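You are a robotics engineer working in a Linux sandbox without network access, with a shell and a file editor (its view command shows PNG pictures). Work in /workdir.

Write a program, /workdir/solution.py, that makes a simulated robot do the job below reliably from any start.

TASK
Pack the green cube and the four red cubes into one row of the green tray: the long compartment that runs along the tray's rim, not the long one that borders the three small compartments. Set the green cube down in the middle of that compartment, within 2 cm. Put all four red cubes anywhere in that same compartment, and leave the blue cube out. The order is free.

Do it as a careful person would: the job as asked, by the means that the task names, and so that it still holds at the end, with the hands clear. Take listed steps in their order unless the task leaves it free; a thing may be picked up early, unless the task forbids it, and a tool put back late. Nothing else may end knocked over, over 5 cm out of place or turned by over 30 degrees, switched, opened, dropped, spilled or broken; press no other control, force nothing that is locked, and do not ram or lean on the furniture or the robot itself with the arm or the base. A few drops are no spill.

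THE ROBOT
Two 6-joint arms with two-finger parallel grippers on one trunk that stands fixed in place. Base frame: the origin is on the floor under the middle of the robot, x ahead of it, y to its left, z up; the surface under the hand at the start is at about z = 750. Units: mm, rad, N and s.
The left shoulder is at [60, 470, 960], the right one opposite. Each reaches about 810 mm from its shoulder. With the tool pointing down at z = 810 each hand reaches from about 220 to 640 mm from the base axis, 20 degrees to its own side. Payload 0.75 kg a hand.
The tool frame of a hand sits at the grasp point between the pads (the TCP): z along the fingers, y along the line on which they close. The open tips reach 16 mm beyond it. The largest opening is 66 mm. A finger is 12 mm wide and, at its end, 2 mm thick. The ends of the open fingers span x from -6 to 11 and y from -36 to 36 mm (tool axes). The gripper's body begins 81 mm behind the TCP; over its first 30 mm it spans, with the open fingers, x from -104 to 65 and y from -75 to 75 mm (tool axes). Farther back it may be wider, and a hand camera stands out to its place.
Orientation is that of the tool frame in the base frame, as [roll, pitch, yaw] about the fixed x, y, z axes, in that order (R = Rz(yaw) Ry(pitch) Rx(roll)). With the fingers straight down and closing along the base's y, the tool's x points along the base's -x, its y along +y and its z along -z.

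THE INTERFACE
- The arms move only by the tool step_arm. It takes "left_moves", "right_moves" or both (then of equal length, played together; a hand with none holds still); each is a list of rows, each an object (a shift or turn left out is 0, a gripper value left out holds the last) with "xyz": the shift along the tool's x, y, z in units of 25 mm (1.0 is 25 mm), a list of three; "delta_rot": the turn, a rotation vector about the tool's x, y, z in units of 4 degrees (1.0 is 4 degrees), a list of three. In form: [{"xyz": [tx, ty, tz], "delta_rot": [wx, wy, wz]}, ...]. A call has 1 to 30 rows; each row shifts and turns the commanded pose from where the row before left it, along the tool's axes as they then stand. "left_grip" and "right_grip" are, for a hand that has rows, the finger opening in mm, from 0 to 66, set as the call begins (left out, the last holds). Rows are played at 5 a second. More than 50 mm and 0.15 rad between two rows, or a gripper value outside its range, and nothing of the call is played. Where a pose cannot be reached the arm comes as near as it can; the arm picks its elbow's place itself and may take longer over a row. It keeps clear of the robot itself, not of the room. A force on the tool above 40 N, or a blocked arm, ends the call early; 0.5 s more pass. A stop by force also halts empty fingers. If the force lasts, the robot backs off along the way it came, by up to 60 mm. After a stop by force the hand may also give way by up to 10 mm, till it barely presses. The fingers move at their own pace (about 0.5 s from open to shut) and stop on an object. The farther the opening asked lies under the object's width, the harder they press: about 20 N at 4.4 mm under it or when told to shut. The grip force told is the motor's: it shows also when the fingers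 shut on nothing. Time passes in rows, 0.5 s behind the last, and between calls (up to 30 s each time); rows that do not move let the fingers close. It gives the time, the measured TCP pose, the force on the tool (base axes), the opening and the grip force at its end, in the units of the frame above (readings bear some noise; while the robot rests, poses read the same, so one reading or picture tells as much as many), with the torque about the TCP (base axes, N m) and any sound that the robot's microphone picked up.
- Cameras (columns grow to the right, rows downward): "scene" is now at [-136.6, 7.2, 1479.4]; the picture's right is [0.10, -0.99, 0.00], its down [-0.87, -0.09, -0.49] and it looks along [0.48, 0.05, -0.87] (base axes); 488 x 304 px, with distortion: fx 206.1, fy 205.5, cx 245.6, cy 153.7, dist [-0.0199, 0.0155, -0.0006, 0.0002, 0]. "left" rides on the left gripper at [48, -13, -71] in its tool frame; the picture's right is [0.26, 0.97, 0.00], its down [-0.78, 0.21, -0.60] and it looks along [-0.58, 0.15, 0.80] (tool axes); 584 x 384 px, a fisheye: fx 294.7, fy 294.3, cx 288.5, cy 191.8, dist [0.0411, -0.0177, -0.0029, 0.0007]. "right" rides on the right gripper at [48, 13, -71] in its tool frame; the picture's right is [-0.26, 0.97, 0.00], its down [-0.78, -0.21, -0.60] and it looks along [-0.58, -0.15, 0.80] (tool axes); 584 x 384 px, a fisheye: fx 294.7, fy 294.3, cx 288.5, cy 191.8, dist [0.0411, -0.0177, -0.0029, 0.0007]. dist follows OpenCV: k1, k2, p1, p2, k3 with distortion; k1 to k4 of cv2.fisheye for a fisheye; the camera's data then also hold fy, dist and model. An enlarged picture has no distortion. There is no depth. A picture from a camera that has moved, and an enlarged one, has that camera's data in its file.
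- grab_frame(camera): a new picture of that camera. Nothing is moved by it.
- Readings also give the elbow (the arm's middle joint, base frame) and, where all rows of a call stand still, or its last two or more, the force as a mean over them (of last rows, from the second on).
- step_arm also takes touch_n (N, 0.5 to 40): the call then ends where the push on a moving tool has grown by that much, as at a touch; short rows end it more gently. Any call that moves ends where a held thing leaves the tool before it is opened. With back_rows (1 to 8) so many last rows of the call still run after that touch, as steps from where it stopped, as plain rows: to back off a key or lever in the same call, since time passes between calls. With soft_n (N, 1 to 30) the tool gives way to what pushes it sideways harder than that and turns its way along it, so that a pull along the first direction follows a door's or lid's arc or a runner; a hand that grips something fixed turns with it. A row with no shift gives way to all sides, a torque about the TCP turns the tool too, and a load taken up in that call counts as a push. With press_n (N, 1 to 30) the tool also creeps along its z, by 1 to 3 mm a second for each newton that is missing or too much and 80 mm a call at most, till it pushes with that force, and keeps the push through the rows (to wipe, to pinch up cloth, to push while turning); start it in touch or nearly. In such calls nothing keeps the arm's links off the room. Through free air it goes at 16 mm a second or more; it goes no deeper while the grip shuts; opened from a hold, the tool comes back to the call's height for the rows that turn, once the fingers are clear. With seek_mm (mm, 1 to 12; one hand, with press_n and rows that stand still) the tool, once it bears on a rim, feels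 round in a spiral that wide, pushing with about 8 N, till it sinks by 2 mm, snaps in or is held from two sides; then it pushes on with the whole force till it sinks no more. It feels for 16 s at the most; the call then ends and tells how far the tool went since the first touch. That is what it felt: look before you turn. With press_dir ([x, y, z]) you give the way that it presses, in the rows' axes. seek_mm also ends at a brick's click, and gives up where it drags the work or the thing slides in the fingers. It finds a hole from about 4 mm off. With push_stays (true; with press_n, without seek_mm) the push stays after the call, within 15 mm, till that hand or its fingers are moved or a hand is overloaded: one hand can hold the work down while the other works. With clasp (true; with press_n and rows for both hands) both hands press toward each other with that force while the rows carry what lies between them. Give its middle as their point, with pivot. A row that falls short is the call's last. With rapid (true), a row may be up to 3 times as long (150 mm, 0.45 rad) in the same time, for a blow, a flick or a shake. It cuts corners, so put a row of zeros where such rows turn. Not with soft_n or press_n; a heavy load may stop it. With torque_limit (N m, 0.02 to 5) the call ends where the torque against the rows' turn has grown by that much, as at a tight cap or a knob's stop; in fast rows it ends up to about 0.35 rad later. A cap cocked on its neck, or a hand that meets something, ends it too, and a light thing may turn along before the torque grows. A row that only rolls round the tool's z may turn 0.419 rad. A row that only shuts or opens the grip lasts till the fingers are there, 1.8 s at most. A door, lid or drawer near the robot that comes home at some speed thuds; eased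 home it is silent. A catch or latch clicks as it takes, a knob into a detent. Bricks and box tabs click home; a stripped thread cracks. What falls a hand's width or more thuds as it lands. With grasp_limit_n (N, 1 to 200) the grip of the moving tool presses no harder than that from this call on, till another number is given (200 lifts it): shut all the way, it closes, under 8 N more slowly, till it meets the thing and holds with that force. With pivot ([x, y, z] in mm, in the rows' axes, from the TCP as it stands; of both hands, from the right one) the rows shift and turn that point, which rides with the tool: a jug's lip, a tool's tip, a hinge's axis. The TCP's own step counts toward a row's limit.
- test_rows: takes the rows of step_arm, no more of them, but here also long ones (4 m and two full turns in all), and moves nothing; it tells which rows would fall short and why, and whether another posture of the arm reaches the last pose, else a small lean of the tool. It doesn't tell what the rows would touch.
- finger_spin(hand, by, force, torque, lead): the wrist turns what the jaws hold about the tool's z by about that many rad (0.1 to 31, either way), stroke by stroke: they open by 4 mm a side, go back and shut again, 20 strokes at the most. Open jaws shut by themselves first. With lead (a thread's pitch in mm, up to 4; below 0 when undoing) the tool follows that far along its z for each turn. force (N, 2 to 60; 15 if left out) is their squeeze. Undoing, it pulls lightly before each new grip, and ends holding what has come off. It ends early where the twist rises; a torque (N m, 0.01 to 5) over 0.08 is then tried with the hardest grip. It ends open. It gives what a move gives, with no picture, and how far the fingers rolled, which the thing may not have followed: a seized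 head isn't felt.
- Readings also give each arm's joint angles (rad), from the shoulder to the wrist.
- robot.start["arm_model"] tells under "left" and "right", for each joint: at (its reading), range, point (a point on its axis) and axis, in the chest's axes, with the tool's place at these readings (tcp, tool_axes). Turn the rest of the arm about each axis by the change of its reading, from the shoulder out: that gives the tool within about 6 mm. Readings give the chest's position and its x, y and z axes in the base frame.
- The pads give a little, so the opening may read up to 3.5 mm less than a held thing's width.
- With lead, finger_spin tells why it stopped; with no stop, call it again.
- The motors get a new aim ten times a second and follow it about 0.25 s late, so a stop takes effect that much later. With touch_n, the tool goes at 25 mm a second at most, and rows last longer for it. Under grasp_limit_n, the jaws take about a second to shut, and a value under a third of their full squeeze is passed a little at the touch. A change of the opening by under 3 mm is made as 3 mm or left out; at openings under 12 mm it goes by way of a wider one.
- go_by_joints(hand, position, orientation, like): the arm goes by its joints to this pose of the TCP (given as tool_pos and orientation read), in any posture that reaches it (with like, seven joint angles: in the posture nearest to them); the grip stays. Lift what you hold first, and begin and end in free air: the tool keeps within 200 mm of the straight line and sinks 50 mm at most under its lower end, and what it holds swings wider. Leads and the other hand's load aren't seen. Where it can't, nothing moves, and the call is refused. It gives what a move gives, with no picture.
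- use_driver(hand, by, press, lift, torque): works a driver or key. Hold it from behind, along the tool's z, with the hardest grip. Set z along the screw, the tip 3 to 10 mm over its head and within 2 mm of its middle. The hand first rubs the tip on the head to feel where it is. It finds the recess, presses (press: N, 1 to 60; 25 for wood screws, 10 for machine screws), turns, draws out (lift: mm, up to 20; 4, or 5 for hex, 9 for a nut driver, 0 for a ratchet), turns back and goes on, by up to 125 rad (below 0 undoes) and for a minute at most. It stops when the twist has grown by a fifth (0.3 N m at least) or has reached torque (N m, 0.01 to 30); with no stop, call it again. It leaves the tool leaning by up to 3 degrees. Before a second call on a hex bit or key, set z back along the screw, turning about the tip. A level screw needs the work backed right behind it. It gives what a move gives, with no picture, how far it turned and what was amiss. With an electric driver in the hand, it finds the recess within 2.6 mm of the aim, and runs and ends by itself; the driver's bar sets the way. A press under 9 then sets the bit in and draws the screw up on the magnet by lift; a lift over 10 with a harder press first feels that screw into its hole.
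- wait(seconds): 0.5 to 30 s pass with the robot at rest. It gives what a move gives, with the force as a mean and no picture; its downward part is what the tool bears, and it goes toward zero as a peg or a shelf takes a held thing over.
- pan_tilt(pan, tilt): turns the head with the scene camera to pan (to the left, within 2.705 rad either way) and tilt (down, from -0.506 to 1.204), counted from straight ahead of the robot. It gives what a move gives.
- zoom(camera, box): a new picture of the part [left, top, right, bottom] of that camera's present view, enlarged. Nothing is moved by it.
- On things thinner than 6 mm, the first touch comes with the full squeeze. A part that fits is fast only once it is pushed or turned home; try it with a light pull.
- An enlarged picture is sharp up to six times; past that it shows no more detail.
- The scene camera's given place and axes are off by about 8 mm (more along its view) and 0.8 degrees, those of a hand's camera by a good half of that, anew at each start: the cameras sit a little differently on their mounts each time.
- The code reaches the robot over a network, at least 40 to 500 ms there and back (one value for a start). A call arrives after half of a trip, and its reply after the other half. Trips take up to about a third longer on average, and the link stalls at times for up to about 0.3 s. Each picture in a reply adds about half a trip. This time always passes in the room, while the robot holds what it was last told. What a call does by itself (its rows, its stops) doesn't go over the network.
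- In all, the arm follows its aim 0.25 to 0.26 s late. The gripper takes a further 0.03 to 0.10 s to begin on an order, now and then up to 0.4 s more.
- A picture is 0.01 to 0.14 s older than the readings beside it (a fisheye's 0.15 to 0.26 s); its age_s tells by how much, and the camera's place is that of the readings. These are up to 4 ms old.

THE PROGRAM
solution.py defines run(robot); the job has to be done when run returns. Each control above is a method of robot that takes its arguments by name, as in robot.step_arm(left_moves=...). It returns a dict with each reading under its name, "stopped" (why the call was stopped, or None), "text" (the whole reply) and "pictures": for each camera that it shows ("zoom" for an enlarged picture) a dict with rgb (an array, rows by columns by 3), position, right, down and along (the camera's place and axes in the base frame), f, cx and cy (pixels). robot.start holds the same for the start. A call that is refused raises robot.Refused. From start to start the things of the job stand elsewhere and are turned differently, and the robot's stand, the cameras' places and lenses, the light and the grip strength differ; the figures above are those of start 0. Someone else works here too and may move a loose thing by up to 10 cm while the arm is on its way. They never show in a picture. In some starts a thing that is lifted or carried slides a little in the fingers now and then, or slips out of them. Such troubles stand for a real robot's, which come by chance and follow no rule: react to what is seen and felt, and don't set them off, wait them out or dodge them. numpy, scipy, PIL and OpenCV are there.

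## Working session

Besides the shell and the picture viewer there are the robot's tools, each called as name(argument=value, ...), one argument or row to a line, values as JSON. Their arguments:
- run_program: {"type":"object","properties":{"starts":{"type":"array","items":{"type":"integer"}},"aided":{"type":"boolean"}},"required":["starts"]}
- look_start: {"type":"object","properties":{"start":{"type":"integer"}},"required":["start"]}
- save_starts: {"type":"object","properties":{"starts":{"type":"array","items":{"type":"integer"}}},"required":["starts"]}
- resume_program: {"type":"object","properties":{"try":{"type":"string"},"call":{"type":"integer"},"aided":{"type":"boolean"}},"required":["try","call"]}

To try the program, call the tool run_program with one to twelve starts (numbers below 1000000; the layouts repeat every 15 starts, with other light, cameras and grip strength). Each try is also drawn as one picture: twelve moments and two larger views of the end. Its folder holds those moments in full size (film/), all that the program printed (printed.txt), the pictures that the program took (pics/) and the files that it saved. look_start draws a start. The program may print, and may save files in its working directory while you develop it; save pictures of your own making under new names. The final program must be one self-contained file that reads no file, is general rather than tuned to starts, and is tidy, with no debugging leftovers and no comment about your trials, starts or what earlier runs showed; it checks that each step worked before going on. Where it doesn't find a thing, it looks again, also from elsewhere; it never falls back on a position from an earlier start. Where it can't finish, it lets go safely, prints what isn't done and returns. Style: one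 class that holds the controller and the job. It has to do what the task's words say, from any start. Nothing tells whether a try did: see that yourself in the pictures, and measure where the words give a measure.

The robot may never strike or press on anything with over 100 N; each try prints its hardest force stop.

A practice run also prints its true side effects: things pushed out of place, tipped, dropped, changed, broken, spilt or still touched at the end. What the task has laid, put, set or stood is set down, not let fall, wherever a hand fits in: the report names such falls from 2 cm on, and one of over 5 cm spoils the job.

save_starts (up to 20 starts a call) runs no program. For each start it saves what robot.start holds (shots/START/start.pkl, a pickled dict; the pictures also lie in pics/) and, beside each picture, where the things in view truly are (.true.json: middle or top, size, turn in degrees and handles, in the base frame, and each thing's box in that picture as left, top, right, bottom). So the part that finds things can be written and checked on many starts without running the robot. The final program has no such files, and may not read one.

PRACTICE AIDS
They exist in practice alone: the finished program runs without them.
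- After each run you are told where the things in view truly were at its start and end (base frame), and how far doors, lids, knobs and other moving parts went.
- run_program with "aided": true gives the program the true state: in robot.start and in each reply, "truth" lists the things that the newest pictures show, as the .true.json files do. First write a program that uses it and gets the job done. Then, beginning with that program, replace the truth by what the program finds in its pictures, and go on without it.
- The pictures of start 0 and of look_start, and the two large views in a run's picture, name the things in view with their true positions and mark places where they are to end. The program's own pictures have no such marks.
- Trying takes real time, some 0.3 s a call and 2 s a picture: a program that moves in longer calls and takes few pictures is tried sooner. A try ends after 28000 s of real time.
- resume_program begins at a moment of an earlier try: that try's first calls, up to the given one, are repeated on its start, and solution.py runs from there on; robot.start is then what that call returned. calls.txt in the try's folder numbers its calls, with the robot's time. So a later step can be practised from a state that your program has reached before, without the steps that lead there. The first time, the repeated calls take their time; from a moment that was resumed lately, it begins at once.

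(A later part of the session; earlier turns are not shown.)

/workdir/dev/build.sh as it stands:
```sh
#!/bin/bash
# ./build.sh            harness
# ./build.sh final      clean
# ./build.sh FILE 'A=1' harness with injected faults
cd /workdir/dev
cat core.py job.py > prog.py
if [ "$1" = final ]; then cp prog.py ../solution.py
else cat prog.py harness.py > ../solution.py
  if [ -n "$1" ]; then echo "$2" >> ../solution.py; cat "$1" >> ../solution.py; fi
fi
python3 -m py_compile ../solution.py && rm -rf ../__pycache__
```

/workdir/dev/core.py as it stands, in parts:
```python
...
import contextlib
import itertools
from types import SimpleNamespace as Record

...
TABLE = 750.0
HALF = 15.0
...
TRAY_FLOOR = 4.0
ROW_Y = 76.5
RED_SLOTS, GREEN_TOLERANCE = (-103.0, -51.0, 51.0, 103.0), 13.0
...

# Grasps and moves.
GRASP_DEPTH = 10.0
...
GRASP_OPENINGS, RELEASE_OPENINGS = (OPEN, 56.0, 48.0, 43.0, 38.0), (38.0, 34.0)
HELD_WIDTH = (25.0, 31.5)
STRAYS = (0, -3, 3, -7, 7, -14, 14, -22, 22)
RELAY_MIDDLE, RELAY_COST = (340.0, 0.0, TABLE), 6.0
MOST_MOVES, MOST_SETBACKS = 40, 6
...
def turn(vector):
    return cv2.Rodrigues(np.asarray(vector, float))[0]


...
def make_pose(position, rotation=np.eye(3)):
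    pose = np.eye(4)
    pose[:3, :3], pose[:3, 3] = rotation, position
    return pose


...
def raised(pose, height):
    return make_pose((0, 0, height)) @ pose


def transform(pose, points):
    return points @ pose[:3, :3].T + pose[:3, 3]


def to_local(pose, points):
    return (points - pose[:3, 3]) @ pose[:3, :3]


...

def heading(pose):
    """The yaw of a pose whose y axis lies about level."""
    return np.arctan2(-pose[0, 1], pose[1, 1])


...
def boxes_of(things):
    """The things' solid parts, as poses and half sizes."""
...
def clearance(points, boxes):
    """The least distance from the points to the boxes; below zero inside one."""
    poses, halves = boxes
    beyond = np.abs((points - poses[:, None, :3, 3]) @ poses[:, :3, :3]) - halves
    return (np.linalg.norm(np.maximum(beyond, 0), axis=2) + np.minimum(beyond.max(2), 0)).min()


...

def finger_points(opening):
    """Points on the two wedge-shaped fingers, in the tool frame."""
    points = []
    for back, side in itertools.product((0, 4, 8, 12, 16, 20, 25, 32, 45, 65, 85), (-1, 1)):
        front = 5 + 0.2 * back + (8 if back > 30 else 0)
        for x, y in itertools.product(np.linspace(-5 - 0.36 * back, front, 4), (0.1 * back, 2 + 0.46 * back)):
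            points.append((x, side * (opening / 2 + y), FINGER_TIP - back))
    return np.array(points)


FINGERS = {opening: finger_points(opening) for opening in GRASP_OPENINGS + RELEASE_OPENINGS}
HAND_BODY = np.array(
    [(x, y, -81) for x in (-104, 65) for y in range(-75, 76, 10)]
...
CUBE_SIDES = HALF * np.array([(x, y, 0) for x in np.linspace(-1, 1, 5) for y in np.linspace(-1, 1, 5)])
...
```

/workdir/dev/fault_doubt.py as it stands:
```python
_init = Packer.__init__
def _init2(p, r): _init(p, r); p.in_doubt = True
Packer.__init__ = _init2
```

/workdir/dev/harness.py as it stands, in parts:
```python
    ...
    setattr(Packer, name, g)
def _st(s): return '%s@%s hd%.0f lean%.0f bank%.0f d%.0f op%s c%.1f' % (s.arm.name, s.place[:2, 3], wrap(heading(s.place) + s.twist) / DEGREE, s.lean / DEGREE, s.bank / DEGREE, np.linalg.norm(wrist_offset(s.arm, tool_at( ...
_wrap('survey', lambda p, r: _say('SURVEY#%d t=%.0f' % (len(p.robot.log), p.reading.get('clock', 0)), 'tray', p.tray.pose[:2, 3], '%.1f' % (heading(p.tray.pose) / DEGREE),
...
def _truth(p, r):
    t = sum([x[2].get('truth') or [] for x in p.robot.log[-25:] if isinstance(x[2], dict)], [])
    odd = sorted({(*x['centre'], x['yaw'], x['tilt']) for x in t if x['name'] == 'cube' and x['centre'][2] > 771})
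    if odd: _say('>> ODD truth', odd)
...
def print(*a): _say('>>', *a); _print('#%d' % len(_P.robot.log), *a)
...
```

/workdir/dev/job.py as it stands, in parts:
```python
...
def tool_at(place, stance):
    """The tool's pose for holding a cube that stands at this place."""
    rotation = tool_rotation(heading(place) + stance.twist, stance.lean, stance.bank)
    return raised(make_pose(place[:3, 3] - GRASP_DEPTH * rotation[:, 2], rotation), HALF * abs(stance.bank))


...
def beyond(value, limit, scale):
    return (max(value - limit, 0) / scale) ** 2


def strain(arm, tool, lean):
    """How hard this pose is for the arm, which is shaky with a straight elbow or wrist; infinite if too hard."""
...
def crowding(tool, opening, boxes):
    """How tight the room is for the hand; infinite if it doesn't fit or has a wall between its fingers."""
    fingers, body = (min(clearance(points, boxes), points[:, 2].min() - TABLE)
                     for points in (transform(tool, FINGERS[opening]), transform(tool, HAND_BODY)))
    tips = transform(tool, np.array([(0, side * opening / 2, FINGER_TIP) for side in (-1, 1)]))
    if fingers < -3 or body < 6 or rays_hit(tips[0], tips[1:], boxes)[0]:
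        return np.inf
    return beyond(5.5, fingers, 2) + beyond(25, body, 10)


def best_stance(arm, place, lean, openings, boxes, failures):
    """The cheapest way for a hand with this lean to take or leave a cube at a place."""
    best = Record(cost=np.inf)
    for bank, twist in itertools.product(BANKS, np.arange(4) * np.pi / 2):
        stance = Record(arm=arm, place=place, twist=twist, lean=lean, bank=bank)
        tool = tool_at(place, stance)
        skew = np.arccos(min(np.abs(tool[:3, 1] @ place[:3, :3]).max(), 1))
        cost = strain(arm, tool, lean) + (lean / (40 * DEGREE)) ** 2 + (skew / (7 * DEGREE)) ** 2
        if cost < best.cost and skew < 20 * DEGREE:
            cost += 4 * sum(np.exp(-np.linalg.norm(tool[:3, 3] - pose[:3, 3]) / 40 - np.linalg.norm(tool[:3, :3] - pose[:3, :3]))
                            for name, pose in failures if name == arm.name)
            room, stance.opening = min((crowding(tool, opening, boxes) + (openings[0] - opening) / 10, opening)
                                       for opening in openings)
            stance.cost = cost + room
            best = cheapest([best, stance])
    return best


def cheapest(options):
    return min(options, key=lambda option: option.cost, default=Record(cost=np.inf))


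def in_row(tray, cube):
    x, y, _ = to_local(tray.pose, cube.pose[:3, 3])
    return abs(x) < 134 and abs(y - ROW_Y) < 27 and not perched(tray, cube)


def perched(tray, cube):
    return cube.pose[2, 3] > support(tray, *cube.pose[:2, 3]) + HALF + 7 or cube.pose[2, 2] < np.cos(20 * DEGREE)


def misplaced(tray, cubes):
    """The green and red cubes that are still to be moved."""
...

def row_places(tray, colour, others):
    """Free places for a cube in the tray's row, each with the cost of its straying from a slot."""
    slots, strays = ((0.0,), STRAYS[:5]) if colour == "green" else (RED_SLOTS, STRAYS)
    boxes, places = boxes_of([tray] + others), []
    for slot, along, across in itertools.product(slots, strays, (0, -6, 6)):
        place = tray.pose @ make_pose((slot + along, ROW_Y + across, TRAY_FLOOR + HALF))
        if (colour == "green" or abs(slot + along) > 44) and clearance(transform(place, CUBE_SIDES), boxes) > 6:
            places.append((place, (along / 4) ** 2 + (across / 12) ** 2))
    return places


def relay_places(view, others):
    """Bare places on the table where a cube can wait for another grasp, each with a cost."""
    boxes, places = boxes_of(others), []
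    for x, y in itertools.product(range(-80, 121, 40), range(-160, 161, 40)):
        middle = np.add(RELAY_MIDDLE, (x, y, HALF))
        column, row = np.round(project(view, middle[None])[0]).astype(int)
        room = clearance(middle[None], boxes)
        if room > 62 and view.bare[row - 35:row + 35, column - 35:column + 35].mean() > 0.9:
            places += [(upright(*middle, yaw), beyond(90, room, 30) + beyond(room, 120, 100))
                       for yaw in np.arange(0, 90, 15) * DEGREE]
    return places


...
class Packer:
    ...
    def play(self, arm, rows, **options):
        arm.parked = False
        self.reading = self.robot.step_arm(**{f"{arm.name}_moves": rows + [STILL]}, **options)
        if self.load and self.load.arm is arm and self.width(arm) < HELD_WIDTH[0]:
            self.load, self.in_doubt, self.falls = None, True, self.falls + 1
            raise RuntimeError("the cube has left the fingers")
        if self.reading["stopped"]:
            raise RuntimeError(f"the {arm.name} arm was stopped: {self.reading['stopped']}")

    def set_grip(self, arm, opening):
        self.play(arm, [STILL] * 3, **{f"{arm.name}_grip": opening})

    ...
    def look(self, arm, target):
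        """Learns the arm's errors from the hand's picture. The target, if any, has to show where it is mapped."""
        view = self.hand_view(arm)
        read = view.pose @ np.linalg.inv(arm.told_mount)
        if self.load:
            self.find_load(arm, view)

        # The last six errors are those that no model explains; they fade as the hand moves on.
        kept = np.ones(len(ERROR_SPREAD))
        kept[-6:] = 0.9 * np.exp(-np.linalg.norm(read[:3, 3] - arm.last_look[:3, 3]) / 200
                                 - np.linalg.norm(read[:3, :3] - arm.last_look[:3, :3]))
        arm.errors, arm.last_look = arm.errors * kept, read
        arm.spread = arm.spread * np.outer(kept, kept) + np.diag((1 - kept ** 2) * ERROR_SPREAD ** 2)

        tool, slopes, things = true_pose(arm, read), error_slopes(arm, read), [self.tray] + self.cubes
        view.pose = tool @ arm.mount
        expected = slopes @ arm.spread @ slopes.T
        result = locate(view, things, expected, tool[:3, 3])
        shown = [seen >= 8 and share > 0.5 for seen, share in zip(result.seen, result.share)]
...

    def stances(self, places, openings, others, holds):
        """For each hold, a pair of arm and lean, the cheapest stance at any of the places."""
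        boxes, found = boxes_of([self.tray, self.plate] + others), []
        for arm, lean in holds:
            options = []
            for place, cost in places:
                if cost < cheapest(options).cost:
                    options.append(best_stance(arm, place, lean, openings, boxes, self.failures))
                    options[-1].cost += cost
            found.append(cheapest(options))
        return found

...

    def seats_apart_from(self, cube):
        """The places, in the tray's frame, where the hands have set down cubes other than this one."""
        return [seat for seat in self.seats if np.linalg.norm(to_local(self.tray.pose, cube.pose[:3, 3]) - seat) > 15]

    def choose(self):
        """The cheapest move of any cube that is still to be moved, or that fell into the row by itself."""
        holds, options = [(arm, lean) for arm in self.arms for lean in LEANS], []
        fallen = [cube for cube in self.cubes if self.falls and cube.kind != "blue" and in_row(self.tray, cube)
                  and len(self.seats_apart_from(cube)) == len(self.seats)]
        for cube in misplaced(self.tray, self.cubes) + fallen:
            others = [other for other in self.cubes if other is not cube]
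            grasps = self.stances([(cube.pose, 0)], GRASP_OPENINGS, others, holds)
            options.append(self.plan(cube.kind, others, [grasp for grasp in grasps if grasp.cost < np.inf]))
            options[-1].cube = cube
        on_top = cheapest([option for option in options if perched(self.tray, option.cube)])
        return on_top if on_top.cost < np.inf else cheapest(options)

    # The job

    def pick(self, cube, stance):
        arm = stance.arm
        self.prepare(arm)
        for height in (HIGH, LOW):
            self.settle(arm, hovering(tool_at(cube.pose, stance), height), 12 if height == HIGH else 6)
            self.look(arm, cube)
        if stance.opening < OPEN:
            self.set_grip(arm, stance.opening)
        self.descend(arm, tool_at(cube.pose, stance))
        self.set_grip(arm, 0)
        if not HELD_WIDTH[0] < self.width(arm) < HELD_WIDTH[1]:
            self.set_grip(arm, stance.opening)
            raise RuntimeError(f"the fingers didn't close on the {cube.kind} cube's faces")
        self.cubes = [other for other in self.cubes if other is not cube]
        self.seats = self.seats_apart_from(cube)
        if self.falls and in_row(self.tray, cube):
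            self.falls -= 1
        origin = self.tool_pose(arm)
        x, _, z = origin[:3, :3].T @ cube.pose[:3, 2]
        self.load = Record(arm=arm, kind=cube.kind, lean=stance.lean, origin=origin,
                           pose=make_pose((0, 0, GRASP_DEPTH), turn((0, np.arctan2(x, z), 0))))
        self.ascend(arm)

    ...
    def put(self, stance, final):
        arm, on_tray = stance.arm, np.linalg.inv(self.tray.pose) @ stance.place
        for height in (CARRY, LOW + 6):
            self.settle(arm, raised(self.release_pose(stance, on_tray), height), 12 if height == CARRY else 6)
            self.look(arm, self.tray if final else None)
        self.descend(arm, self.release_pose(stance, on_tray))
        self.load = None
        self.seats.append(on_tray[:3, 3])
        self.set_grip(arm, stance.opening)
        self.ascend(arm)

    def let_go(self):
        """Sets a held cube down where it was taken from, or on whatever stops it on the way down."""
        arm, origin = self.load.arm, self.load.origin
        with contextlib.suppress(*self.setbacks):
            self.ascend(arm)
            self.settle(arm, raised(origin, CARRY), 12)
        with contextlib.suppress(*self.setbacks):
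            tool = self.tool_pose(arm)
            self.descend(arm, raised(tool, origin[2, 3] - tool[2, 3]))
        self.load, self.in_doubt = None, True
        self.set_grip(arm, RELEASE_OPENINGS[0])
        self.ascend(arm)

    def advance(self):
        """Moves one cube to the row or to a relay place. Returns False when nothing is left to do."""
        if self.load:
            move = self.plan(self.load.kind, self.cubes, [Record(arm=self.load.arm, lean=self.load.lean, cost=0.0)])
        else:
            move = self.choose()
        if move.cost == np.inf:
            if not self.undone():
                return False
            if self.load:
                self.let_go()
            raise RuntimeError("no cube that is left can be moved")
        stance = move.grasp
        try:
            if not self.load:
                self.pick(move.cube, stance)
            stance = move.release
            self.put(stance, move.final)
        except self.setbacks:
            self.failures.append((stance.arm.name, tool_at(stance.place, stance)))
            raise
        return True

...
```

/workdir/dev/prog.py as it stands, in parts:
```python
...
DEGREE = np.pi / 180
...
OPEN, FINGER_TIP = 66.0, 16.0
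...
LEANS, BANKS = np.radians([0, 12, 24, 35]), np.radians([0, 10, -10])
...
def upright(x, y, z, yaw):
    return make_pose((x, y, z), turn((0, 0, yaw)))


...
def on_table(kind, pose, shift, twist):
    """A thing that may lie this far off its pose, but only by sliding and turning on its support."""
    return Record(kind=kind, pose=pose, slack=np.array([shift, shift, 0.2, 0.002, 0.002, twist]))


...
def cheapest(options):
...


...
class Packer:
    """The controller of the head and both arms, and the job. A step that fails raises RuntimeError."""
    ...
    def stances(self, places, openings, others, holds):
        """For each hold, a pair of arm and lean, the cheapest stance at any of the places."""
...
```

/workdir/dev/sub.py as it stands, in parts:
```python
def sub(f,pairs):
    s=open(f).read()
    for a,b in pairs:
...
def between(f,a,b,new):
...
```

```bash
cd /workdir; for d in runs/011_* runs/012_* runs/013_*; do echo $d; grep -E 'PERCH|ODD|PICK|PUT' $d/trace.txt | cut -c1-150 | head -12; done; echo; grep -vE '^ +mv#' runs/014_start11/trace.txt | cut -c1-175 | head -60
```

```text
runs/011_start5
   PERCH#15 red [418.4 399.1 769. ] -> (array([395.9, 382.3, 797.9]), 'tilt 4') 1.8s
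>> ODD truth [(407.0, 371.0, 798.0, -178.0, 91)]
  PICK red left@[395.9 382.3] hd19 lean0 bank0 d350 op66.0 c0.1
  PUT final left@[371.3 441.3] hd3 lean0 bank0 d313 op38.0 c0.0
>> ODD truth [(383.0, 429.0, 777.0, -171.0, 90), (385.0, 429.0, 786.0, -169.0, 89), (388.0, 429.0, 788.0, -168.0, 89)]
  PICK red left@[526.5  42.8] hd-89 lean35 bank10 d533 op66.0 c5.9
  PUT relay left@[300.  40.] hd-150 lean35 bank0 d506 op56.0 c1.7
>> ODD truth [(307.0, 30.0, 778.0, -153.0, 3), (308.0, 30.0, 792.0, -154.0, 3), (310.0, 28.0, 811.0, -154.0, 2), (311.0, 27.0, 824.0, -154.0, 1), (314
  PICK red left@[305.3  39. ] hd-64 lean0 bank0 d496 op66.0 c0.0
  PUT final left@[377.8 338.5] hd3 lean0 bank0 d344 op38.0 c0.0
>> ODD truth [(307.0, 32.0, 784.0, -154.0, 1), (309.0, 30.0, 834.0, -154.0, 0), (348.0, 170.0, 840.0, -121.0, 1), (386.0, 325.0, 837.0, -88.0, 1), (38
  PICK red right@[526.1   6.6] hd3 lean35 bank10 d562 op66.0 c8.7
runs/012_start3
   PERCH#15 red [655.3 408.5 769. ] -> (array([639.5, 404.8, 786.1]), 'tilt 46') 2.1s
>> ODD truth [(633.0, 405.0, 789.0, 72.0, 46)]
  PICK red left@[638.5 404.7] hd60 lean12 bank-10 d533 op48.0 c16.1
  PUT final left@[416.4 434.1] hd78 lean12 bank0 d356 op38.0 c0.1
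>> ODD truth [(413.0, 435.0, 776.0, 73.0, 45), (413.0, 435.0, 779.0, 73.0, 44)]
  PICK red left@[478.2 -13.4] hd-86 lean24 bank10 d552 op66.0 c6.1
  PUT final left@[464.3 423.4] hd78 lean24 bank0 d407 op34.0 c5.3
>> ODD truth [(458.0, 425.0, 783.0, 77.0, 4), (459.0, 425.0, 797.0, 77.0, 4), (460.0, 419.0, 832.0, 78.0, 3), (460.0, 424.0, 815.0, 77.0, 3), (461.0, 
runs/013_start14
   PERCH#14 green [523. 286. 769.] -> (array([495.6, 272.4, 798.8]), 'tilt 3') 1.9s
   PERCH#14 red [466.6 277.7 769. ] -> None 1.5s
   PERCH#17 red [466.6 277.7 769. ] -> None 1.6s
>> ODD truth [(498.0, 261.0, 800.0, 90.0, 2)]
  PICK red left@[476.5  73.7] hd-86 lean24 bank0 d516 op66.0 c0.7
  PUT final left@[548.7 297.6] hd-89 lean24 bank0 d495 op34.0 c1.2
   PERCH#64 green [522.9 285.9 769. ] -> (array([495.6, 272.6, 799. ]), 'tilt 4') 2.3s
   PERCH#64 red [466.7 277.8 769. ] -> None 1.8s
>> ODD truth [(498.0, 261.0, 800.0, 90.0, 2), (550.0, 284.0, 772.0, -91.0, 1), (551.0, 284.0, 784.0, -90.0, 1), (552.0, 284.0, 772.0, -90.0, 1), (553.
  PICK red left@[556.4 360.8] hd-93 lean0 bank10 d473 op38.0 c5.9
  PUT final left@[395.1 295.7] hd-89 lean0 bank0 d378 op38.0 c0.0
   PERCH#108 green [523. 286. 769.] -> (array([495.9, 272.7, 798.6]), 'tilt 4') 1.4s

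    grip#8 66.0 -> 65.9 0.0 [297.3 519.8 972.8]
      fit#8 fingers [ 9.   3.3 10.1] [-0.1  0.2  0.1] f24/68
      fit#12 fingers [ 0.3 -0.9 -1.7] [-0.5 -0.   0.4] f63/68
      fit#14 tray [12.6 -2.4  0.1] [ 2.  -2.7 -1. ] t120/125 g21/25 r0/0 r32/41 r18/18 r9/20 b0/0
   PERCH#14 red [575.4 257.9 769. ] -> (array([560.3, 256.4, 792.1]), 'tilt 45') 1.9s
      fit#16 fingers [-4.   4.8  3.7] [-0.1 -0.1  0.1] f68/68
      fit#20 tray [ 5.7 -3.3  6.9] [ 1.   0.  -3.5] t35/35 g0/0 r42/42 r0/0 r0/0 r0/0 b42/42
SURVEY#23 t=322 tray [470.4 261.1] -84.5 gT[ 3.7 61.8] r[488.8 -48.1] rT[51.9 82.3] rT[-109.2   72.3] rT[13.3 89.1] b[635.   16.6]
>> ODD truth [(547.0, 260.0, 791.0, -2.0, 55)]
  PICK red left@[560.3 256.4] hd21 lean24 bank10 d513 op38.0 c8.0
      fit#27 tray [-0.1 -3.5 -1.3] [-0.6 -0.2 -0.4] t71/74 g16/17 r0/0 r20/20 r41/41 r40/40 b0/0
      fit#29 tray [ 0.  -1.3  0.3] [-0.1  0.  -0.2] t58/59 g16/18 r0/0 r23/23 r42/42 r42/42 b0/0
    grip#30 38.0 -> 37.9 0.1 [556.8 250.9 843.9]
>> Setback: the left arm was stopped: stopped in row 2 (left hand): the held thing left the tool; the commanded pose is now the measured one
    grip#48 66.0 -> 65.9 0.1 [299.7 519.4 970. ]
      fit#51 tray [-0.4  0.9  0.5] [0.2 0.  0.2] t130/135 g22/24 r0/0 r35/40 r23/23 r10/21 b0/0
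   PERCH#51 red [578.6 264.5 769. ] -> (array([562.3, 261.7, 792.1]), 'tilt 48') 2.0s
      fit#57 tray [ 0.1 -0.9 -0.9] [ 0.1 -0.1  0.1] t39/40 g0/0 r42/42 r21/21 r0/0 r9/10 b42/42
SURVEY#60 t=382 tray [474.  260.5] -84.9 gT[ 0.6 60.4] r[489.1 -48.4] rT[52.9 81.8] rT[-108.9   72.3] rT[ 7.8 87.9] b[635.5  16.9]
>> ODD truth [(549.0, 263.0, 791.0, 5.0, 54), (549.0, 265.0, 791.0, 5.0, 50)]
  PICK red left@[562.3 260.5] hd23 lean12 bank10 d543 op38.0 c9.3
      fit#64 tray [ 0.9 -0.9  0. ] [ 0.2 -0.   0.1] t79/79 g16/17 r0/0 r21/21 r39/42 r42/42 b0/0
      fit#66 tray [ 0.1 -0.7  0.1] [-0.1 -0.  -0. ] t64/65 g16/17 r0/0 r25/25 r33/42 r42/42 b0/0
    grip#67 38.0 -> 37.9 0.1 [562.2 255.4 844.6]
>> Setback: something holds the left hand up
>> Setback: the left arm was stopped: stopped in row 3 (left hand): the held thing left the tool; the commanded pose is now the measured one
    grip#88 66.0 -> 65.9 0.0 [299.2 520.4 970.5]
      fit#91 tray [-0.4  0.1  0.3] [ 0.1 -0.   0. ] t132/132 g20/24 r0/0 r23/24 r30/32 r31/31 b0/0
      fit#97 tray [0.1 0.1 0.1] [ 0.   0.  -0.1] t42/42 g0/0 r42/42 r4/4 r20/20 r0/0 b42/42
SURVEY#100 t=444 tray [478.3 264.1] -85.4 gT[-20.3  60.4] r[489.  -48.6] rT[ 7.5 84.9] rT[53.  81.8] rT[-108.7   72.5] b[635.3  16.5]
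>> ODD truth [(553.0, 269.0, 783.0, -52.0, 126), (554.0, 270.0, 791.0, -28.0, 83)]
  PICK red right@[489.  -48.6] hd3 lean24 bank0 d540 op66.0 c2.4
      fit#105 tray [-1.2  3.  -4.8] [0.2 0.3 0.4] t37/37 g0/0 r42/42 r0/0 r19/19 r0/0 b25/32
      fit#107 tray [ 0.5 -0.9 -2.4] [ 0.5 -0.2 -0. ] t17/17 g0/0 r42/42 r0/0 r0/0 r0/0 b24/26
    grip#113 0 -> 28.8 33.2 [484.  -51.  770.6]
  PUT relay right@[300.  40.] hd90 lean24 bank0 d488 op56.0 c0.4
      fit#120 red [3.  0.2 3.5] [-0.5  0.5 -0.5] r28/40
      load [-2.9 -0.2  6.5]
      fit#120 tray [ 2.1 -2.9 -0.8] [ 0.2 -0.2  0. ] t64/64 g0/0 r0/0 r2/3 r0/0 b0/0
      fit#123 red [ 0.1  0.1 -0.2] [-0.3  0.1 -0.2] r28/40
      load [-3.  -0.3  6.7]
      fit#123 tray [ 0.9  0.2 -0.7] [ 0.1 -0.  -0. ] t63/63 g4/4 r0/0 r0/0 r0/0 b0/0
    grip#129 56.0 -> 55.7 0.0 [298.2  33.4 768.9]
SURVEY#141 t=501 tray [478.3 263.8] -85.4 gT[-21.2  60.6] r[298.6  41.1] rT[ 6.6 85.4] rT[52.  82.8] rT[-109.3   72.5] b[634.2  17.3]
>> ODD truth [(285.0, 44.0, 780.0, 1.0, 1), (286.0, 46.0, 793.0, 0.0, 1), (287.0, 45.0, 810.0, 1.0, 1), (288.0, 41.0, 845.0, 1.0, 1), (288.0, 42.0, 845.0, 1.0, 1), (288.0, 48.
  PICK red left@[298.6  41.1] hd-89 lean12 bank0 d453 op66.0 c0.1
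      fit#145 tray [ 2.3  0.7 -0.2] [ 0.4 -0.2 -0.1] t20/20 g0/0 r42/42 r0/0 r0/0 r0/0 b38/42
      fit#147 tray [ 0.7  0.2 -0.4] [-0.  -0.1 -0.1] t5/5 g0/0 r42/42 r0/0 r0/0 r0/0 b0/2
    grip#152 0 -> 28.8 33.5 [295.7  43.7 773. ]
  PUT final left@[556.8 166.7] hd5 lean12 bank0 d548 op34.0 c4.2
      fit#159 red [ 1.6 -0.   2. ] [ 0.1  0.2 -0. ] r32/39
      load [-1.6  0.   8. ]
      fit#159 tray [-0.1  0.1  0.3] [-0.3 -0.4 -0.1] t53/53 g17/17 r29/32 r18/21 r41/41 b42/42
      fit#161 red [-0.   0.   0.1] [-0.1 -0.1  0. ] r32/39
      load [-1.5  0.   8. ]
      fit#161 tray [ 0.  -0.3  0.3] [-0.1  0.  -0. ] t42/43 g17/17 r30/32 r20/26 r27/28 b42/42
    grip#166 34.0 -> 33.7 0.0 [553.8 167.1 776.7]
SURVEY#177 t=552 tray [478.3 263.8] -85.4 gT[-21.   60.6] rT[ 6.7 85.3] rT[51.9 82.8] rT[-109.2   72.5] rT[102.1  71.8] b[634.2  17.3]
>> ODD truth [(285.0, 44.0, 790.0, 0.0, 0), (285.0, 45.0, 834.0, 1.0, 0), (386.0, 89.0, 852.0, 38.0, 2), (491.0, 142.0, 846.0, 76.0, 1), (543.0, 169.0, 839.0, 95.0, 0), (543.0
  PICK red left@[563.9 264. ] hd-55 lean12 bank10 d489 op38.0 c12.4
```

```bash
cd /workdir/dev; cat > t_cover.py <<'E'
from prog import *
import pickle,sys
P=Packer(Record(Refused=KeyError,start=pickle.load(open(f'../shots/0/start.pkl','rb'))))
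P.tray=on_table('tray',upright(2000,2000,750,0),1,1)
holds=[(a,l) for a in P.arms for l in LEANS]
ys=range(-300,601,50)
print('    '+' '.join('%5d'%y for y in ys))
for x in range(720,199,-30):
    row=[]
    for y in ys:
        c=[cheapest(P.stances([(upright(x,y,765,yaw*DEGREE),0)],GRASPS[:1] if 'GRASPS' in globals() else (OPEN,),[],holds)).cost for yaw in range(0,90,15)]
        n=sum(np.isfinite(c)); row.append('%5.0f'%max(c) if n==6 else '  %d/6'%n if n else '    .')
    print(x,' '.join(row))
E
time python3 t_cover.py
```

```text
     -300  -250  -200  -150  -100   -50     0    50   100   150   200   250   300   350   400   450   500   550   600
720    12   5/6     .     .     .     .     .     .     .     .     .   5/6    12     9     7     8     8     7     9
690     7     8    11   2/6     .     .     .     .     .   2/6    11     8     7     5     3     4     4     3     5
660     3     4     7    11   3/6     .     .     .   3/6    11     7     4     3     2     2     2     2     2     2
630     2     2     3     7    11     .     .     .    11     7     3     2     2     1     0     0     0     0     1
600     0     1     2     4     6    11     .    11     6     4     2     1     0     0     0     0     0     0     0
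570     0     0     1     2     3     7   5/6     7     3     2     1     0     0     0     0     0     0     0     0
540     0     0     0     1     2     5    10     5     2     1     0     0     0     0     0     0     0     0     0
510     0     0     0     0     1     2     6     2     1     0     0     0     0     0     0     0     0     0     0
480     0     0     0     0     0     2     4     2     0     0     0     0     0     0     0     0     0     0     0
450     0     0     0     0     0     0     2     0     0     0     0     0     0     0     0     0     0     0     0
420     0     0     0     0     0     0     1     0     0     0     0     0     0     0     0     0     0     0     0
390     0     0     0     0     0     0     0     0     0     0     0     0     0     0     0     0     0     0     0
360     0     0     0     0     0     0     0     0     0     0     0     0     0     0     0     0     0     0     0
330     0     0     0     0     0     0     0     0     0     0     0     0     0     0     0     0     0     0     0
300     0     0     0     0     0     0     0     0     0     0     0     0     0     0     0     0     0     0     0
270     0     0     0     0     0     0     0     0     0     0     0     0     0     0     0     0     0     0     0
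240     4     3     2     2     2     2     0     2     2     2     2     3     4     5     5     5     5     5     4
210   2/6   2/6   2/6   3/6    23    18    19    18    23   3/6   2/6   2/6   2/6   2/6   1/6   1/6   1/6   1/6   4/6
real	0m10.443s
user	0m10.557s
sys	0m0.032s
```

```bash
cd /workdir/dev; python3 - <<'E'
from sub import *
between('core.py','# Grasps and moves.','STRAYS =','''# Grasps and moves. A way of grasping or releasing lists the hand's twists against the cube, its grips
# (the finger opening and how much higher than usual the hand stays) and the opening to spare.
GRASP_DEPTH, LEAST_WIDTH = 10.0, 25.0
LEANS, FAR_LEAN, BANKS = np.radians([0, 12, 24, 35]), 48 * DEGREE, np.radians([0, 10, -10])
SQUARE, ANY_TWIST = np.arange(0, 360, 90) * DEGREE, np.arange(0, 360, 15) * DEGREE
GRIPS = [(OPEN, 0), (56, 0), (48, 0), (43, 0), (38, 0), (56, 7), (48, 7), (43, 7)]
GRASP = Record(twists=SQUARE, grips=GRIPS, spare=7)
SKEW_GRASP = Record(twists=ANY_TWIST, grips=GRIPS, spare=7)
ROW_RELEASE = Record(twists=SQUARE, grips=[(38, 0), (34, 0)], spare=-5)
RELAY_RELEASE = Record(twists=SQUARE, grips=[(56, 0)], spare=0)
RELAY_GRASP = Record(twists=SQUARE, grips=[(OPEN, 0)], spare=0)
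''')
sub('core.py',[
("RELAY_MIDDLE, RELAY_COST = (340.0, 0.0, TABLE), 6.0","RELAY_MIDDLE, RELAY_COST, WAITING_COST = (340.0, 0.0, TABLE), 6.0, 40.0"),
("def finger_points(opening):","@functools.lru_cache(maxsize=None)\ndef finger_points(opening):"),
("FINGERS = {opening: finger_points(opening) for opening in GRASP_OPENINGS + RELEASE_OPENINGS}\n",""),
("import itertools\n","import functools\nimport itertools\n"),
])
between('job.py','def best_stance(','def cheapest(','''def best_stance(arm, place, lean, way, boxes, failures):
    """The cheapest stance in which a hand with this lean takes or leaves a cube at a place."""
    best = Record(cost=np.inf)
    for bank, twist in itertools.product(BANKS, way.twists):
        posture = dict(arm=arm, place=place, twist=twist, lean=lean, bank=bank)
        tool = tool_at(place, Record(lift=0, **posture))
        width = 2 * HALF * np.abs(tool[:3, 1] @ place[:3, :3]).sum()
        cost = strain(arm, tool, lean) + (lean / (40 * DEGREE)) ** 2 + beyond(width, 2 * HALF, 3.3)
        if cost >= best.cost:
            continue
        cost += 4 * sum(np.exp(-distance(tool, pose, 40)) for name, pose in failures if name == arm.name)
        for opening, lift in way.grips:
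            total = cost + (way.grips[0][0] - opening) / 10 + lift / 2
            if total < best.cost and opening >= width + way.spare:
                total += crowding(raised(tool, lift), opening, boxes)
                best = cheapest([best, Record(cost=total, opening=opening, lift=lift, width=width, **posture)])
    return best


''')
sub('core.py',[("def heading(pose):",'''def distance(first, second, scale):
    """How unlike two poses are; a shift by the scale counts as much as a turn of some 40 degrees."""
    return np.linalg.norm(first[:3, 3] - second[:3, 3]) / scale + np.linalg.norm(first[:3, :3] - second[:3, :3])


def heading(pose):''')])
between('job.py','def row_places(','def relay_places(','''def row_places(tray, colour, others):
    """Free places for a cube in the tray's row, each with the cost of its straying from a slot."""
    slots, strays = ((0.0,), STRAYS[:5]) if colour == "green" else (RED_SLOTS, STRAYS)
    boxes, to_be_taken, places = boxes_of([tray] + others), boxes_of(misplaced(tray, others)), []
    for slot, along, across in itertools.product(slots, strays, (0, -6, 6)):
        place = tray.pose @ make_pose((slot + along, ROW_Y + across, TRAY_FLOOR + HALF))
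        sides = transform(place, CUBE_SIDES)
        if (colour == "green" or abs(slot + along) > 44) and clearance(sides, boxes) > 6 and clearance(sides, to_be_taken) > 18:
            places.append((place, (along / 4) ** 2 + (across / 12) ** 2))
    return places


''')
between('job.py','    def stances(','    def seats_apart_from(','''    def stances(self, places, way, others, holds):
        """For each hold, a pair of arm and lean, the cheapest stance at any of the places."""
        boxes, found = boxes_of([self.tray, self.plate] + others), []
        for arm, lean in holds:
            options = []
            for place, cost in places:
                if cost < cheapest(options).cost:
                    options.append(best_stance(arm, place, lean, way, boxes, self.failures))
                    options[-1].cost += cost
            found.append(cheapest(options))
        return found

    def plan(self, colour, others, grasps, may_wait):
        """The cheapest of the grasps with a release to follow it: in the row, or else at a relay place."""
        grasps = [grasp for grasp in grasps if grasp.cost < np.inf]
        own_holds = [(grasp.arm, min(grasp.lean, LEANS[-1])) for grasp in grasps]
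        row = row_places(self.tray, colour, others)
        options = [Record(cost=grasp.cost + release.cost, grasp=grasp, release=release, final=True)
                   for grasp, release in zip(grasps, self.stances(row, ROW_RELEASE, others, own_holds))]
        if grasps and cheapest(options).cost > RELAY_COST:
            finals = self.stances(row, ROW_RELEASE, others, itertools.product(self.arms, LEANS))
            finals = [final for final in finals if final.cost < np.inf]
            final_holds = [(final.arm, final.lean) for final in finals]
            for place in relay_places(self.table, [self.tray, self.plate] + others):
                onward = RELAY_COST + min([final.cost + grasp.cost for final, grasp
                                           in zip(finals, self.stances([place], RELAY_GRASP, others, final_holds))],
                                          default=WAITING_COST if may_wait else np.inf)
                if onward < cheapest(options).cost:
                    options += [Record(cost=grasp.cost + release.cost + onward, grasp=grasp, release=release, final=False)
                                for grasp, release in zip(grasps, self.stances([place], RELAY_RELEASE, others, own_holds))]
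        return cheapest(options)

''')
between('job.py','    def choose(self):','    # The job','''    def moves(self, cubes, way, leans):
        for cube in cubes:
            others = [other for other in self.cubes if other is not cube]
            grasps = self.stances([(cube.pose, 0)], way, others, itertools.product(self.arms, leans))
            move = self.plan(cube.kind, others, grasps, may_wait=cube.pose[2, 3] > TABLE + HALF + 2)
            yield Record(cube=cube, **vars(move))

    def choose(self):
        """The next move. Cubes that lie on others go first; one that fell into the row is set down anew."""
        cubes = misplaced(self.tray, self.cubes)
        on_top = [cube for cube in cubes if perched(self.tray, cube)]
        fallen = [cube for cube in self.cubes if self.falls and cube.kind != "blue" and in_row(self.tray, cube)
                  and len(self.seats_apart_from(cube)) == len(self.seats)]
        for choice in ((on_top, SKEW_GRASP, LEANS), (cubes + fallen, GRASP, LEANS), (cubes, SKEW_GRASP, [*LEANS, FAR_LEAN])):
            move = cheapest(self.moves(*choice))
            if move.cost < np.inf:
                break
        return move

''')
sub('job.py',[
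("HALF * abs(stance.bank))","HALF * abs(stance.bank) + stance.lift)"),
("FINGERS[opening]","finger_points(opening)"),
("self.width(arm) < HELD_WIDTH[0]:","self.width(arm) < LEAST_WIDTH:"),
("if not HELD_WIDTH[0] < self.width(arm) < HELD_WIDTH[1]:","if not LEAST_WIDTH < self.width(arm) < stance.width + 2:"),
('''        kept[-6:] = 0.9 * np.exp(-np.linalg.norm(read[:3, 3] - arm.last_look[:3, 3]) / 200
                                 - np.linalg.norm(read[:3, :3] - arm.last_look[:3, :3]))''','''        kept[-6:] = 0.9 * np.exp(-distance(read, arm.last_look, 200))'''),
('''        self.load = Record(arm=arm, kind=cube.kind, lean=stance.lean, origin=origin,
                           pose=make_pose((0, 0, GRASP_DEPTH), turn((0, np.arctan2(x, z), 0))))''',
'''        held = make_pose(to_local(origin, cube.pose[:3, 3]) * (1, 0, 1), turn((0, np.arctan2(x, z), 0)))
        self.load = Record(arm=arm, kind=cube.kind, lean=stance.lean, origin=origin, pose=held)'''),
('''        self.seats.append(on_tray[:3, 3])
        self.set_grip(arm, stance.opening)''','''        self.seats.append(on_tray[:3, 3])
        self.set_grip(arm, max(stance.opening, self.width(arm) + 4))'''),
("self.set_grip(arm, RELEASE_OPENINGS[0])","self.set_grip(arm, self.width(arm) + 10)"),
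("[Record(arm=self.load.arm, lean=self.load.lean, cost=0.0)])","[Record(arm=self.load.arm, lean=self.load.lean, cost=0.0)], True)"),
])
sub('core.py',[("(np.linalg.norm(np.maximum(beyond, 0), axis=2) + np.minimum(beyond.max(2), 0)).min()","(np.linalg.norm(np.maximum(excess, 0), axis=2) + np.minimum(excess.max(2), 0)).min(initial=np.inf)"),
("    beyond = np.abs((points","    excess = np.abs((points")])
sub('t_cover.py',[("GRASPS[:1] if 'GRASPS' in globals() else (OPEN,)","SKEW_GRASP"),("for l in LEANS]","for l in [*LEANS,FAR_LEAN]]"),("range(720,199,-30)","(690,660,630,600,570,210)"),("range(-300,601,50)","range(-200,201,50)")])
s=open('harness.py').read()
s=s.replace("op%s c%.1f'","op%s/%d w%.0f c%.1f'").replace("s.opening, s.cost)","s.opening, s.lift, s.width, s.cost)")
s=s.replace("for x in p.robot.log[-25:] if isinstance(x[2], dict)]","for x in p.robot.log[-25:] if isinstance(x[2], dict) and x[0] == 'zoom'][-4:]")
open('harness.py','w').write(s)
E
./build.sh fault_doubt.py; python3 t_cover.py; (timeout 500 python3 t_plan.py 0 1 2 3 4 5 6 7 > /tmp/plan_a.txt & timeout 500 python3 t_plan.py 8 9 10 11 12 13 14 > /tmp/plan_b.txt; wait); cat /tmp/plan_[ab].txt | grep -c STUCK;  cat /tmp/plan_[ab].txt | awk '/layout/{l=$2} $(NF-1)>9.5 && !/layout/{print l, $0}'; cat /tmp/plan_[ab].txt | grep -vc layout
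```

```text
     -200  -150  -100   -50     0    50   100   150   200
690    10    15    23     .     .     .    23    15    10
660     7    11    15    23     .    23    15    11     7
630     3     7    11    14    35    14    11     7     3
600     2     4     6    10    16    10     6     4     2
570     1     2     3     7    13     7     3     2     1
210    15    14    11     6     8     6    11    14    15
0
3    r l@[476. -10.] hd-87 ln24 b10 d548 op66 c5.9 -> l@[615. 391.] hd78 ln24 b-10 d528 op34 c4.5 103.0 10.3 3.0s
4    r l@[526.  -6.] hd-87 ln35 b10 d559 op66 c8.2 -> l@[633. 288.] hd20 ln35 b0 d511 op34 c3.6 103.0 11.9 2.6s
5    r r@[533. -47.] hd93 ln35 b-10 d542 op66 c5.6 -> r@[300.  80.] hd105 ln35 b0 d512 op56 c1.6 relay 13.2 6.7s
5    r l@[530.  31.] hd-90 ln35 b10 d544 op66 c5.9 -> l@[420. 120.] hd45 ln35 b0 d515 op56 c1.6 relay 13.5 4.3s
5    r r@[530.  -8.] hd2 ln35 b10 d554 op66 c7.3 -> r@[300.  80.] hd105 ln35 b0 d512 op56 c1.6 relay 14.9 2.1s
7    r l@[477. -19.] hd0 ln35 b-10 d547 op66 c6.3 -> l@[508.  99.] hd-100 ln35 b0 d533 op34 c4.4 -100.0 10.7 1.5s
8    r r@[476. -41.] hd84 ln24 b0 d533 op66 c1.6 -> r@[300.  40.] hd90 ln24 b0 d488 op56 c0.4 relay 10.2 2.3s
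10    r r@[513. -69.] hd90 ln35 b0 d533 op66 c2.1 -> r@[260.  80.] hd120 ln35 b0 d517 op56 c1.8 relay 10.3 2.9s
10    r r@[515. -31.] hd84 ln35 b0 d546 op66 c3.5 -> r@[260.  80.] hd120 ln35 b0 d517 op56 c1.8 relay 11.6 1.4s
13    r r@[ 474. -124.] hd90 ln12 b0 d513 op66 c0.2 -> r@[ 300. -120.] hd0 ln12 b0 d401 op56 c0.1 relay 12.2 1.5s
13    r r@[476. -86.] hd84 ln24 b0 d505 op66 c0.4 -> r@[260. -40.] hd135 ln24 b0 d452 op56 c0.6 relay 18.8 0.6s
13    r l@[260. -40.] hd-135 ln35 b0 d512 op66 c1.6 -> l@[627. 103.] hd-60 ln35 b0 d571 op34 c10.1 -100.0 11.7 0.6s
108
```

```bash
cd /workdir/dev; cat > fault_far.py <<'E'
def misplaced(tray, cubes): return [c for c in cubes if c.kind == 'blue' and not in_row(tray, c)]
E
./build.sh fault_far.py
```

```text
(no output)
```

run_program(
  starts=[11,7,12,3],
  aided=true,
)

```text
start 11: the program ran to its end; ended at 151 s after 107 calls; force stops 0; side effects: none; picture: runs/015_start11/film.png
truly, at the start (base frame, mm): cube middle [230.0, 19.0, 765.0], turned 154.0 degrees; tray's long outer compartment top [532.0, 272.0, 754.0], turned -84.0 degrees; cube middle [476.0, 72.0, 765.0], turned -96.0 degrees; cube middle [474.0, 34.0, 765.0], turned -90.0 degrees; cube middle [474.0, -6.0, 765.0], turned -88.0 degrees; cube middle [476.0, -44.0, 765.0], turned -87.0 degrees; compartment tray middle [456.0, 264.0, 767.0], turned -84.0 degrees; cube middle [620.0, 22.0, 765.0], turned -90.0 degrees; read key middle [558.0, 512.0, 776.0], slid to -0.0 (shut 0.0, open 2.0)
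truly, at the end (base frame, mm): cube middle [230.0, 19.0, 765.0], turned 154.0 degrees; tray's long outer compartment top [532.0, 272.0, 754.0], turned -84.0 degrees; cube middle [476.0, 72.0, 765.0], turned -96.0 degrees; cube middle [474.0, 34.0, 765.0], turned -90.0 degrees; cube middle [474.0, -6.0, 765.0], turned -88.0 degrees; cube middle [476.0, -44.0, 765.0], turned -87.0 degrees; read key middle [558.0, 512.0, 776.0], slid to -0.0 (shut 0.0, open 2.0); colour reader middle [580.0, 530.0, 765.0], turned -90.0 degrees; compartment tray middle [456.0, 264.0, 767.0], turned -84.0 degrees; sorting board middle [510.0, 760.0, 758.0], turned -90.0 degrees
truly, parts that move: read key slides from 0 (shut) to 2 (open) mm: -0 at the start, -0 to -0 on the way, -0 at the end
#12 Setback: no cube that is left can be moved
#17 Setback: no cube that is left can be moved
#32 Setback: no cube that is left can be moved
#54 Setback: no cube that is left can be moved
#73 Setback: no cube that is left can be moved
#88 Setback: no cube that is left can be moved
#107 Not done: a blue cube is not in its place

start 7: the program ran to its end; ended at 230 s after 172 calls; force stops 0; side effects: spare blue cube was pushed out of place; picture: runs/015_start7/film.png
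truly, at the start (base frame, mm): cube middle [294.0, -41.0, 765.0], turned 48.0 degrees; tray's long outer compartment top [410.0, 122.0, 754.0], turned 170.0 degrees; cube middle [479.0, 19.0, 765.0], turned -96.0 degrees; cube middle [477.0, -19.0, 765.0], turned -90.0 degrees; cube middle [477.0, -58.0, 765.0], turned -88.0 degrees; cube middle [480.0, -97.0, 765.0], turned -87.0 degrees; compartment tray middle [424.0, 198.0, 767.0], turned 170.0 degrees
truly, at the end (base frame, mm): cube middle [294.0, -41.0, 765.0], turned 48.0 degrees; tray's long outer compartment top [410.0, 122.0, 754.0], turned 170.0 degrees; cube middle [479.0, 19.0, 765.0], turned -96.0 degrees; cube middle [477.0, -19.0, 765.0], turned -90.0 degrees; cube middle [477.0, -58.0, 765.0], turned -88.0 degrees; cube middle [480.0, -97.0, 765.0], turned -87.0 degrees; read key middle [508.0, 562.0, 776.0], slid to -0.0 (shut 0.0, open 2.0); colour reader middle [530.0, 580.0, 765.0], turned -90.0 degrees; sorting board middle [460.0, 810.0, 758.0], turned -90.0 degrees; compartment tray middle [424.0, 198.0, 767.0], turned 170.0 degrees; cube middle [308.0, 137.0, 769.0], turned -8.0 degrees
truly, parts that move: read key slides from 0 (shut) to 2 (open) mm: -0 at the start, -0 to -0 on the way, -0 at the end
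#13 Setback: no cube that is left can be moved
#18 Setback: no cube that is left can be moved
#40 Setback: the right hand stays 13 mm off its goal
#106 Setback: no cube that is left can be moved
#111 Setback: no cube that is left can be moved
#124 Setback: no cube that is left can be moved
#136 Setback: no cube that is left can be moved
#148 Setback: no cube that is left can be moved
#160 Setback: no cube that is left can be moved
#172 Not done: the blue cube is in the row

start 12: the program ran to its end; ended at 176 s after 157 calls; force stops 0; side effects: spare blue cube was pushed out of place; picture: runs/015_start12/film.png
truly, at the start (base frame, mm): cube middle [330.0, -3.0, 765.0], turned -61.0 degrees; tray's long outer compartment top [319.0, 279.0, 754.0], turned 93.0 degrees; cube middle [463.0, 19.0, 765.0], turned -96.0 degrees; cube middle [461.0, -19.0, 765.0], turned -90.0 degrees; cube middle [461.0, -58.0, 765.0], turned -88.0 degrees; cube middle [464.0, -97.0, 765.0], turned -87.0 degrees; compartment tray middle [396.0, 283.0, 767.0], turned 93.0 degrees; cube middle [607.0, -30.0, 765.0], turned -90.0 degrees
truly, at the end (base frame, mm): cube middle [330.0, -3.0, 765.0], turned -61.0 degrees; tray's long outer compartment top [319.0, 279.0, 754.0], turned 93.0 degrees; cube middle [463.0, 19.0, 765.0], turned -96.0 degrees; cube middle [461.0, -19.0, 765.0], turned -90.0 degrees; cube middle [461.0, -58.0, 765.0], turned -88.0 degrees; cube middle [464.0, -97.0, 765.0], turned -87.0 degrees; read key middle [508.0, 562.0, 776.0], slid to -0.0 (shut 0.0, open 2.0); colour reader middle [530.0, 580.0, 765.0], turned -90.0 degrees; compartment tray middle [396.0, 283.0, 767.0], turned 93.0 degrees; sorting board middle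 [460.0, 810.0, 758.0], turned -90.0 degrees; cube middle [326.0, 174.0, 769.0], turned 93.0 degrees
truly, parts that move: read key slides from 0 (shut) to 2 (open) mm: -0 at the start, -0 to -0 on the way, -0 at the end
#91 Setback: no cube that is left can be moved
#96 Setback: no cube that is left can be moved
#109 Setback: no cube that is left can be moved
#121 Setback: no cube that is left can be moved
#133 Setback: no cube that is left can be moved
#145 Setback: no cube that is left can be moved
#157 Not done: the blue cube is in the row

start 3: the program ran to its end; ended at 158 s after 137 calls; force stops 0; side effects: spare blue cube was pushed out of place; picture: runs/015_start3/film.png
truly, at the start (base frame, mm): cube middle [239.0, 62.0, 765.0], turned 110.0 degrees; tray's long outer compartment top [515.0, 413.0, 754.0], turned -12.0 degrees; cube middle [476.0, 107.0, 765.0], turned -96.0 degrees; cube middle [474.0, 68.0, 765.0], turned -90.0 degrees; cube middle [474.0, 29.0, 765.0], turned -88.0 degrees; cube middle [476.0, -10.0, 765.0], turned -87.0 degrees; compartment tray middle [498.0, 338.0, 767.0], turned -12.0 degrees; read key middle [558.0, 562.0, 776.0], slid to -0.0 (shut 0.0, open 2.0); cube middle [620.0, 57.0, 765.0], turned -90.0 degrees; colour reader middle [580.0, 580.0, 765.0], turned -90.0 degrees; barrel plug middle [700.0, -118.0, 755.0], turned 108.0 degrees
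truly, at the end (base frame, mm): cube middle [239.0, 62.0, 765.0], turned 110.0 degrees; tray's long outer compartment top [515.0, 413.0, 754.0], turned -13.0 degrees; cube middle [476.0, 107.0, 765.0], turned -96.0 degrees; cube middle [474.0, 68.0, 765.0], turned -90.0 degrees; cube middle [474.0, 29.0, 765.0], turned -88.0 degrees; cube middle [476.0, -10.0, 765.0], turned -87.0 degrees; read key middle [558.0, 562.0, 776.0], slid to -0.0 (shut 0.0, open 2.0); compartment tray middle [498.0, 338.0, 767.0], turned -13.0 degrees; cube middle [564.0, 407.0, 769.0], turned -12.0 degrees; colour reader middle [580.0, 580.0, 765.0], turned -90.0 degrees; sorting board middle [510.0, 810.0, 758.0], turned -90.0 degrees
truly, parts that move: read key slides from 0 (shut) to 2 (open) mm: -0 at the start, -0 to -0 on the way, -0 at the end; turntable key slides from 0 (shut) to 2 (open) mm: -0 at the start, -0 to -0 on the way, -0 at the end; turntable plate turns from 0 (shut) to 360 (open) degrees: 0 at the start, 0 to 0 on the way, 0 at the end
#56 Setback: no cube that is left can be moved
#61 Setback: no cube that is left can be moved
#77 Setback: no cube that is left can be moved
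#92 Setback: no cube that is left can be moved
#107 Setback: no cube that is left can be moved
#122 Setback: no cube that is left can be moved
#137 Not done: the blue cube is in the row
```

```bash
cd /workdir; for d in runs/015_*; do echo $d; grep -E 'PICK|PUT|grip.* 0 ->|>>|fit.*blue' $d/trace.txt | cut -c1-140 | head -14; done; cd dev; ./build.sh fault_doubt.py
```

```text
runs/015_start11
>> Setback: no cube that is left can be moved
>> Setback: no cube that is left can be moved
>> Setback: no cube that is left can be moved
>> Setback: no cube that is left can be moved
>> Setback: no cube that is left can be moved
>> Setback: no cube that is left can be moved
>> Not done: a blue cube is not in its place
runs/015_start12
  PICK blue right@[602.  -41.2] hd-1 lean35 bank10 d582 op66.0/0 w35 c13.0
    grip#25 0 -> 29.2 32.8 [597.4 -41.8 776.6]
  PUT relay right@[260.  40.] hd135 lean35 bank0 d512 op56/0 w30 c3.6
      fit#33 blue [ 0.6 -0.1  1.2] [-1.2 -1.3  1.3] b23/23
      fit#35 blue [ 0.1  0.2 -0.2] [-0.8  0.1 -0.4] b24/24
  PICK blue left@[259.9  40.7] hd-48 lean0 bank0 d474 op66.0/0 w30 c0.2
    grip#66 0 -> 28.9 33.3 [258.6  41.2 772.2]
  PUT final left@[320.4 167.5] hd3 lean0 bank0 d400 op38/0 w30 c0.0
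      fit#72 blue [ 0.1 -0.   2.2] [-0.7  0.9  0.2] b34/36
      fit#75 blue [0.1 0.  0. ] [-0.3 -1.1 -0. ] b35/36
>> Setback: no cube that is left can be moved
>> Setback: no cube that is left can be moved
>> Setback: no cube that is left can be moved
>> Setback: no cube that is left can be moved
runs/015_start3
  PICK blue left@[624.1  55.1] hd1 lean48 bank-10 d568 op66.0/0 w35 c13.5
    grip#29 0 -> 29.0 26.7 [617.3  54.4 775.4]
  PUT final left@[569.2 406.1] hd77 lean35 bank0 d516 op38/0 w30 c1.7
      fit#36 blue [-0.1 -0.  -0.6] [-0.7  2.1  0.1] b17/31
      fit#40 blue [-0.3  0.  -0.1] [-0.8  2.6  0.2] b18/26
>> Setback: no cube that is left can be moved
>> Setback: no cube that is left can be moved
>> Setback: no cube that is left can be moved
>> Setback: no cube that is left can be moved
>> Setback: no cube that is left can be moved
>> Setback: no cube that is left can be moved
>> Not done: the blue cube is in the row
runs/015_start7
>> Setback: no cube that is left can be moved
>> Setback: no cube that is left can be moved
  PICK blue right@[645.3 -11.8] hd31 lean48 bank10 d588 op66.0/0 w46 c35.7
>> Setback: the right hand stays 13 mm off its goal
  PICK blue right@[645.1 -11.5] hd17 lean48 bank10 d592 op66.0/0 w41 c27.1
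    grip#74 0 -> 29.2 19.9 [639.1 -16.8 779.4]
  PUT final right@[323.5 154.2] hd81 lean35 bank0 d562 op34/0 w30 c5.7
      fit#81 blue [ 1.5  0.6 -1.8] [  0.2 -14.5  -2.2] b33/42
      fit#84 blue [-0.6  0.1 -0.3] [-0.3 -3.3 -0.7] b33/42
>> Setback: no cube that is left can be moved
>> Setback: no cube that is left can be moved
>> Setback: no cube that is left can be moved
>> Setback: no cube that is left can be moved
>> Setback: no cube that is left can be moved
```

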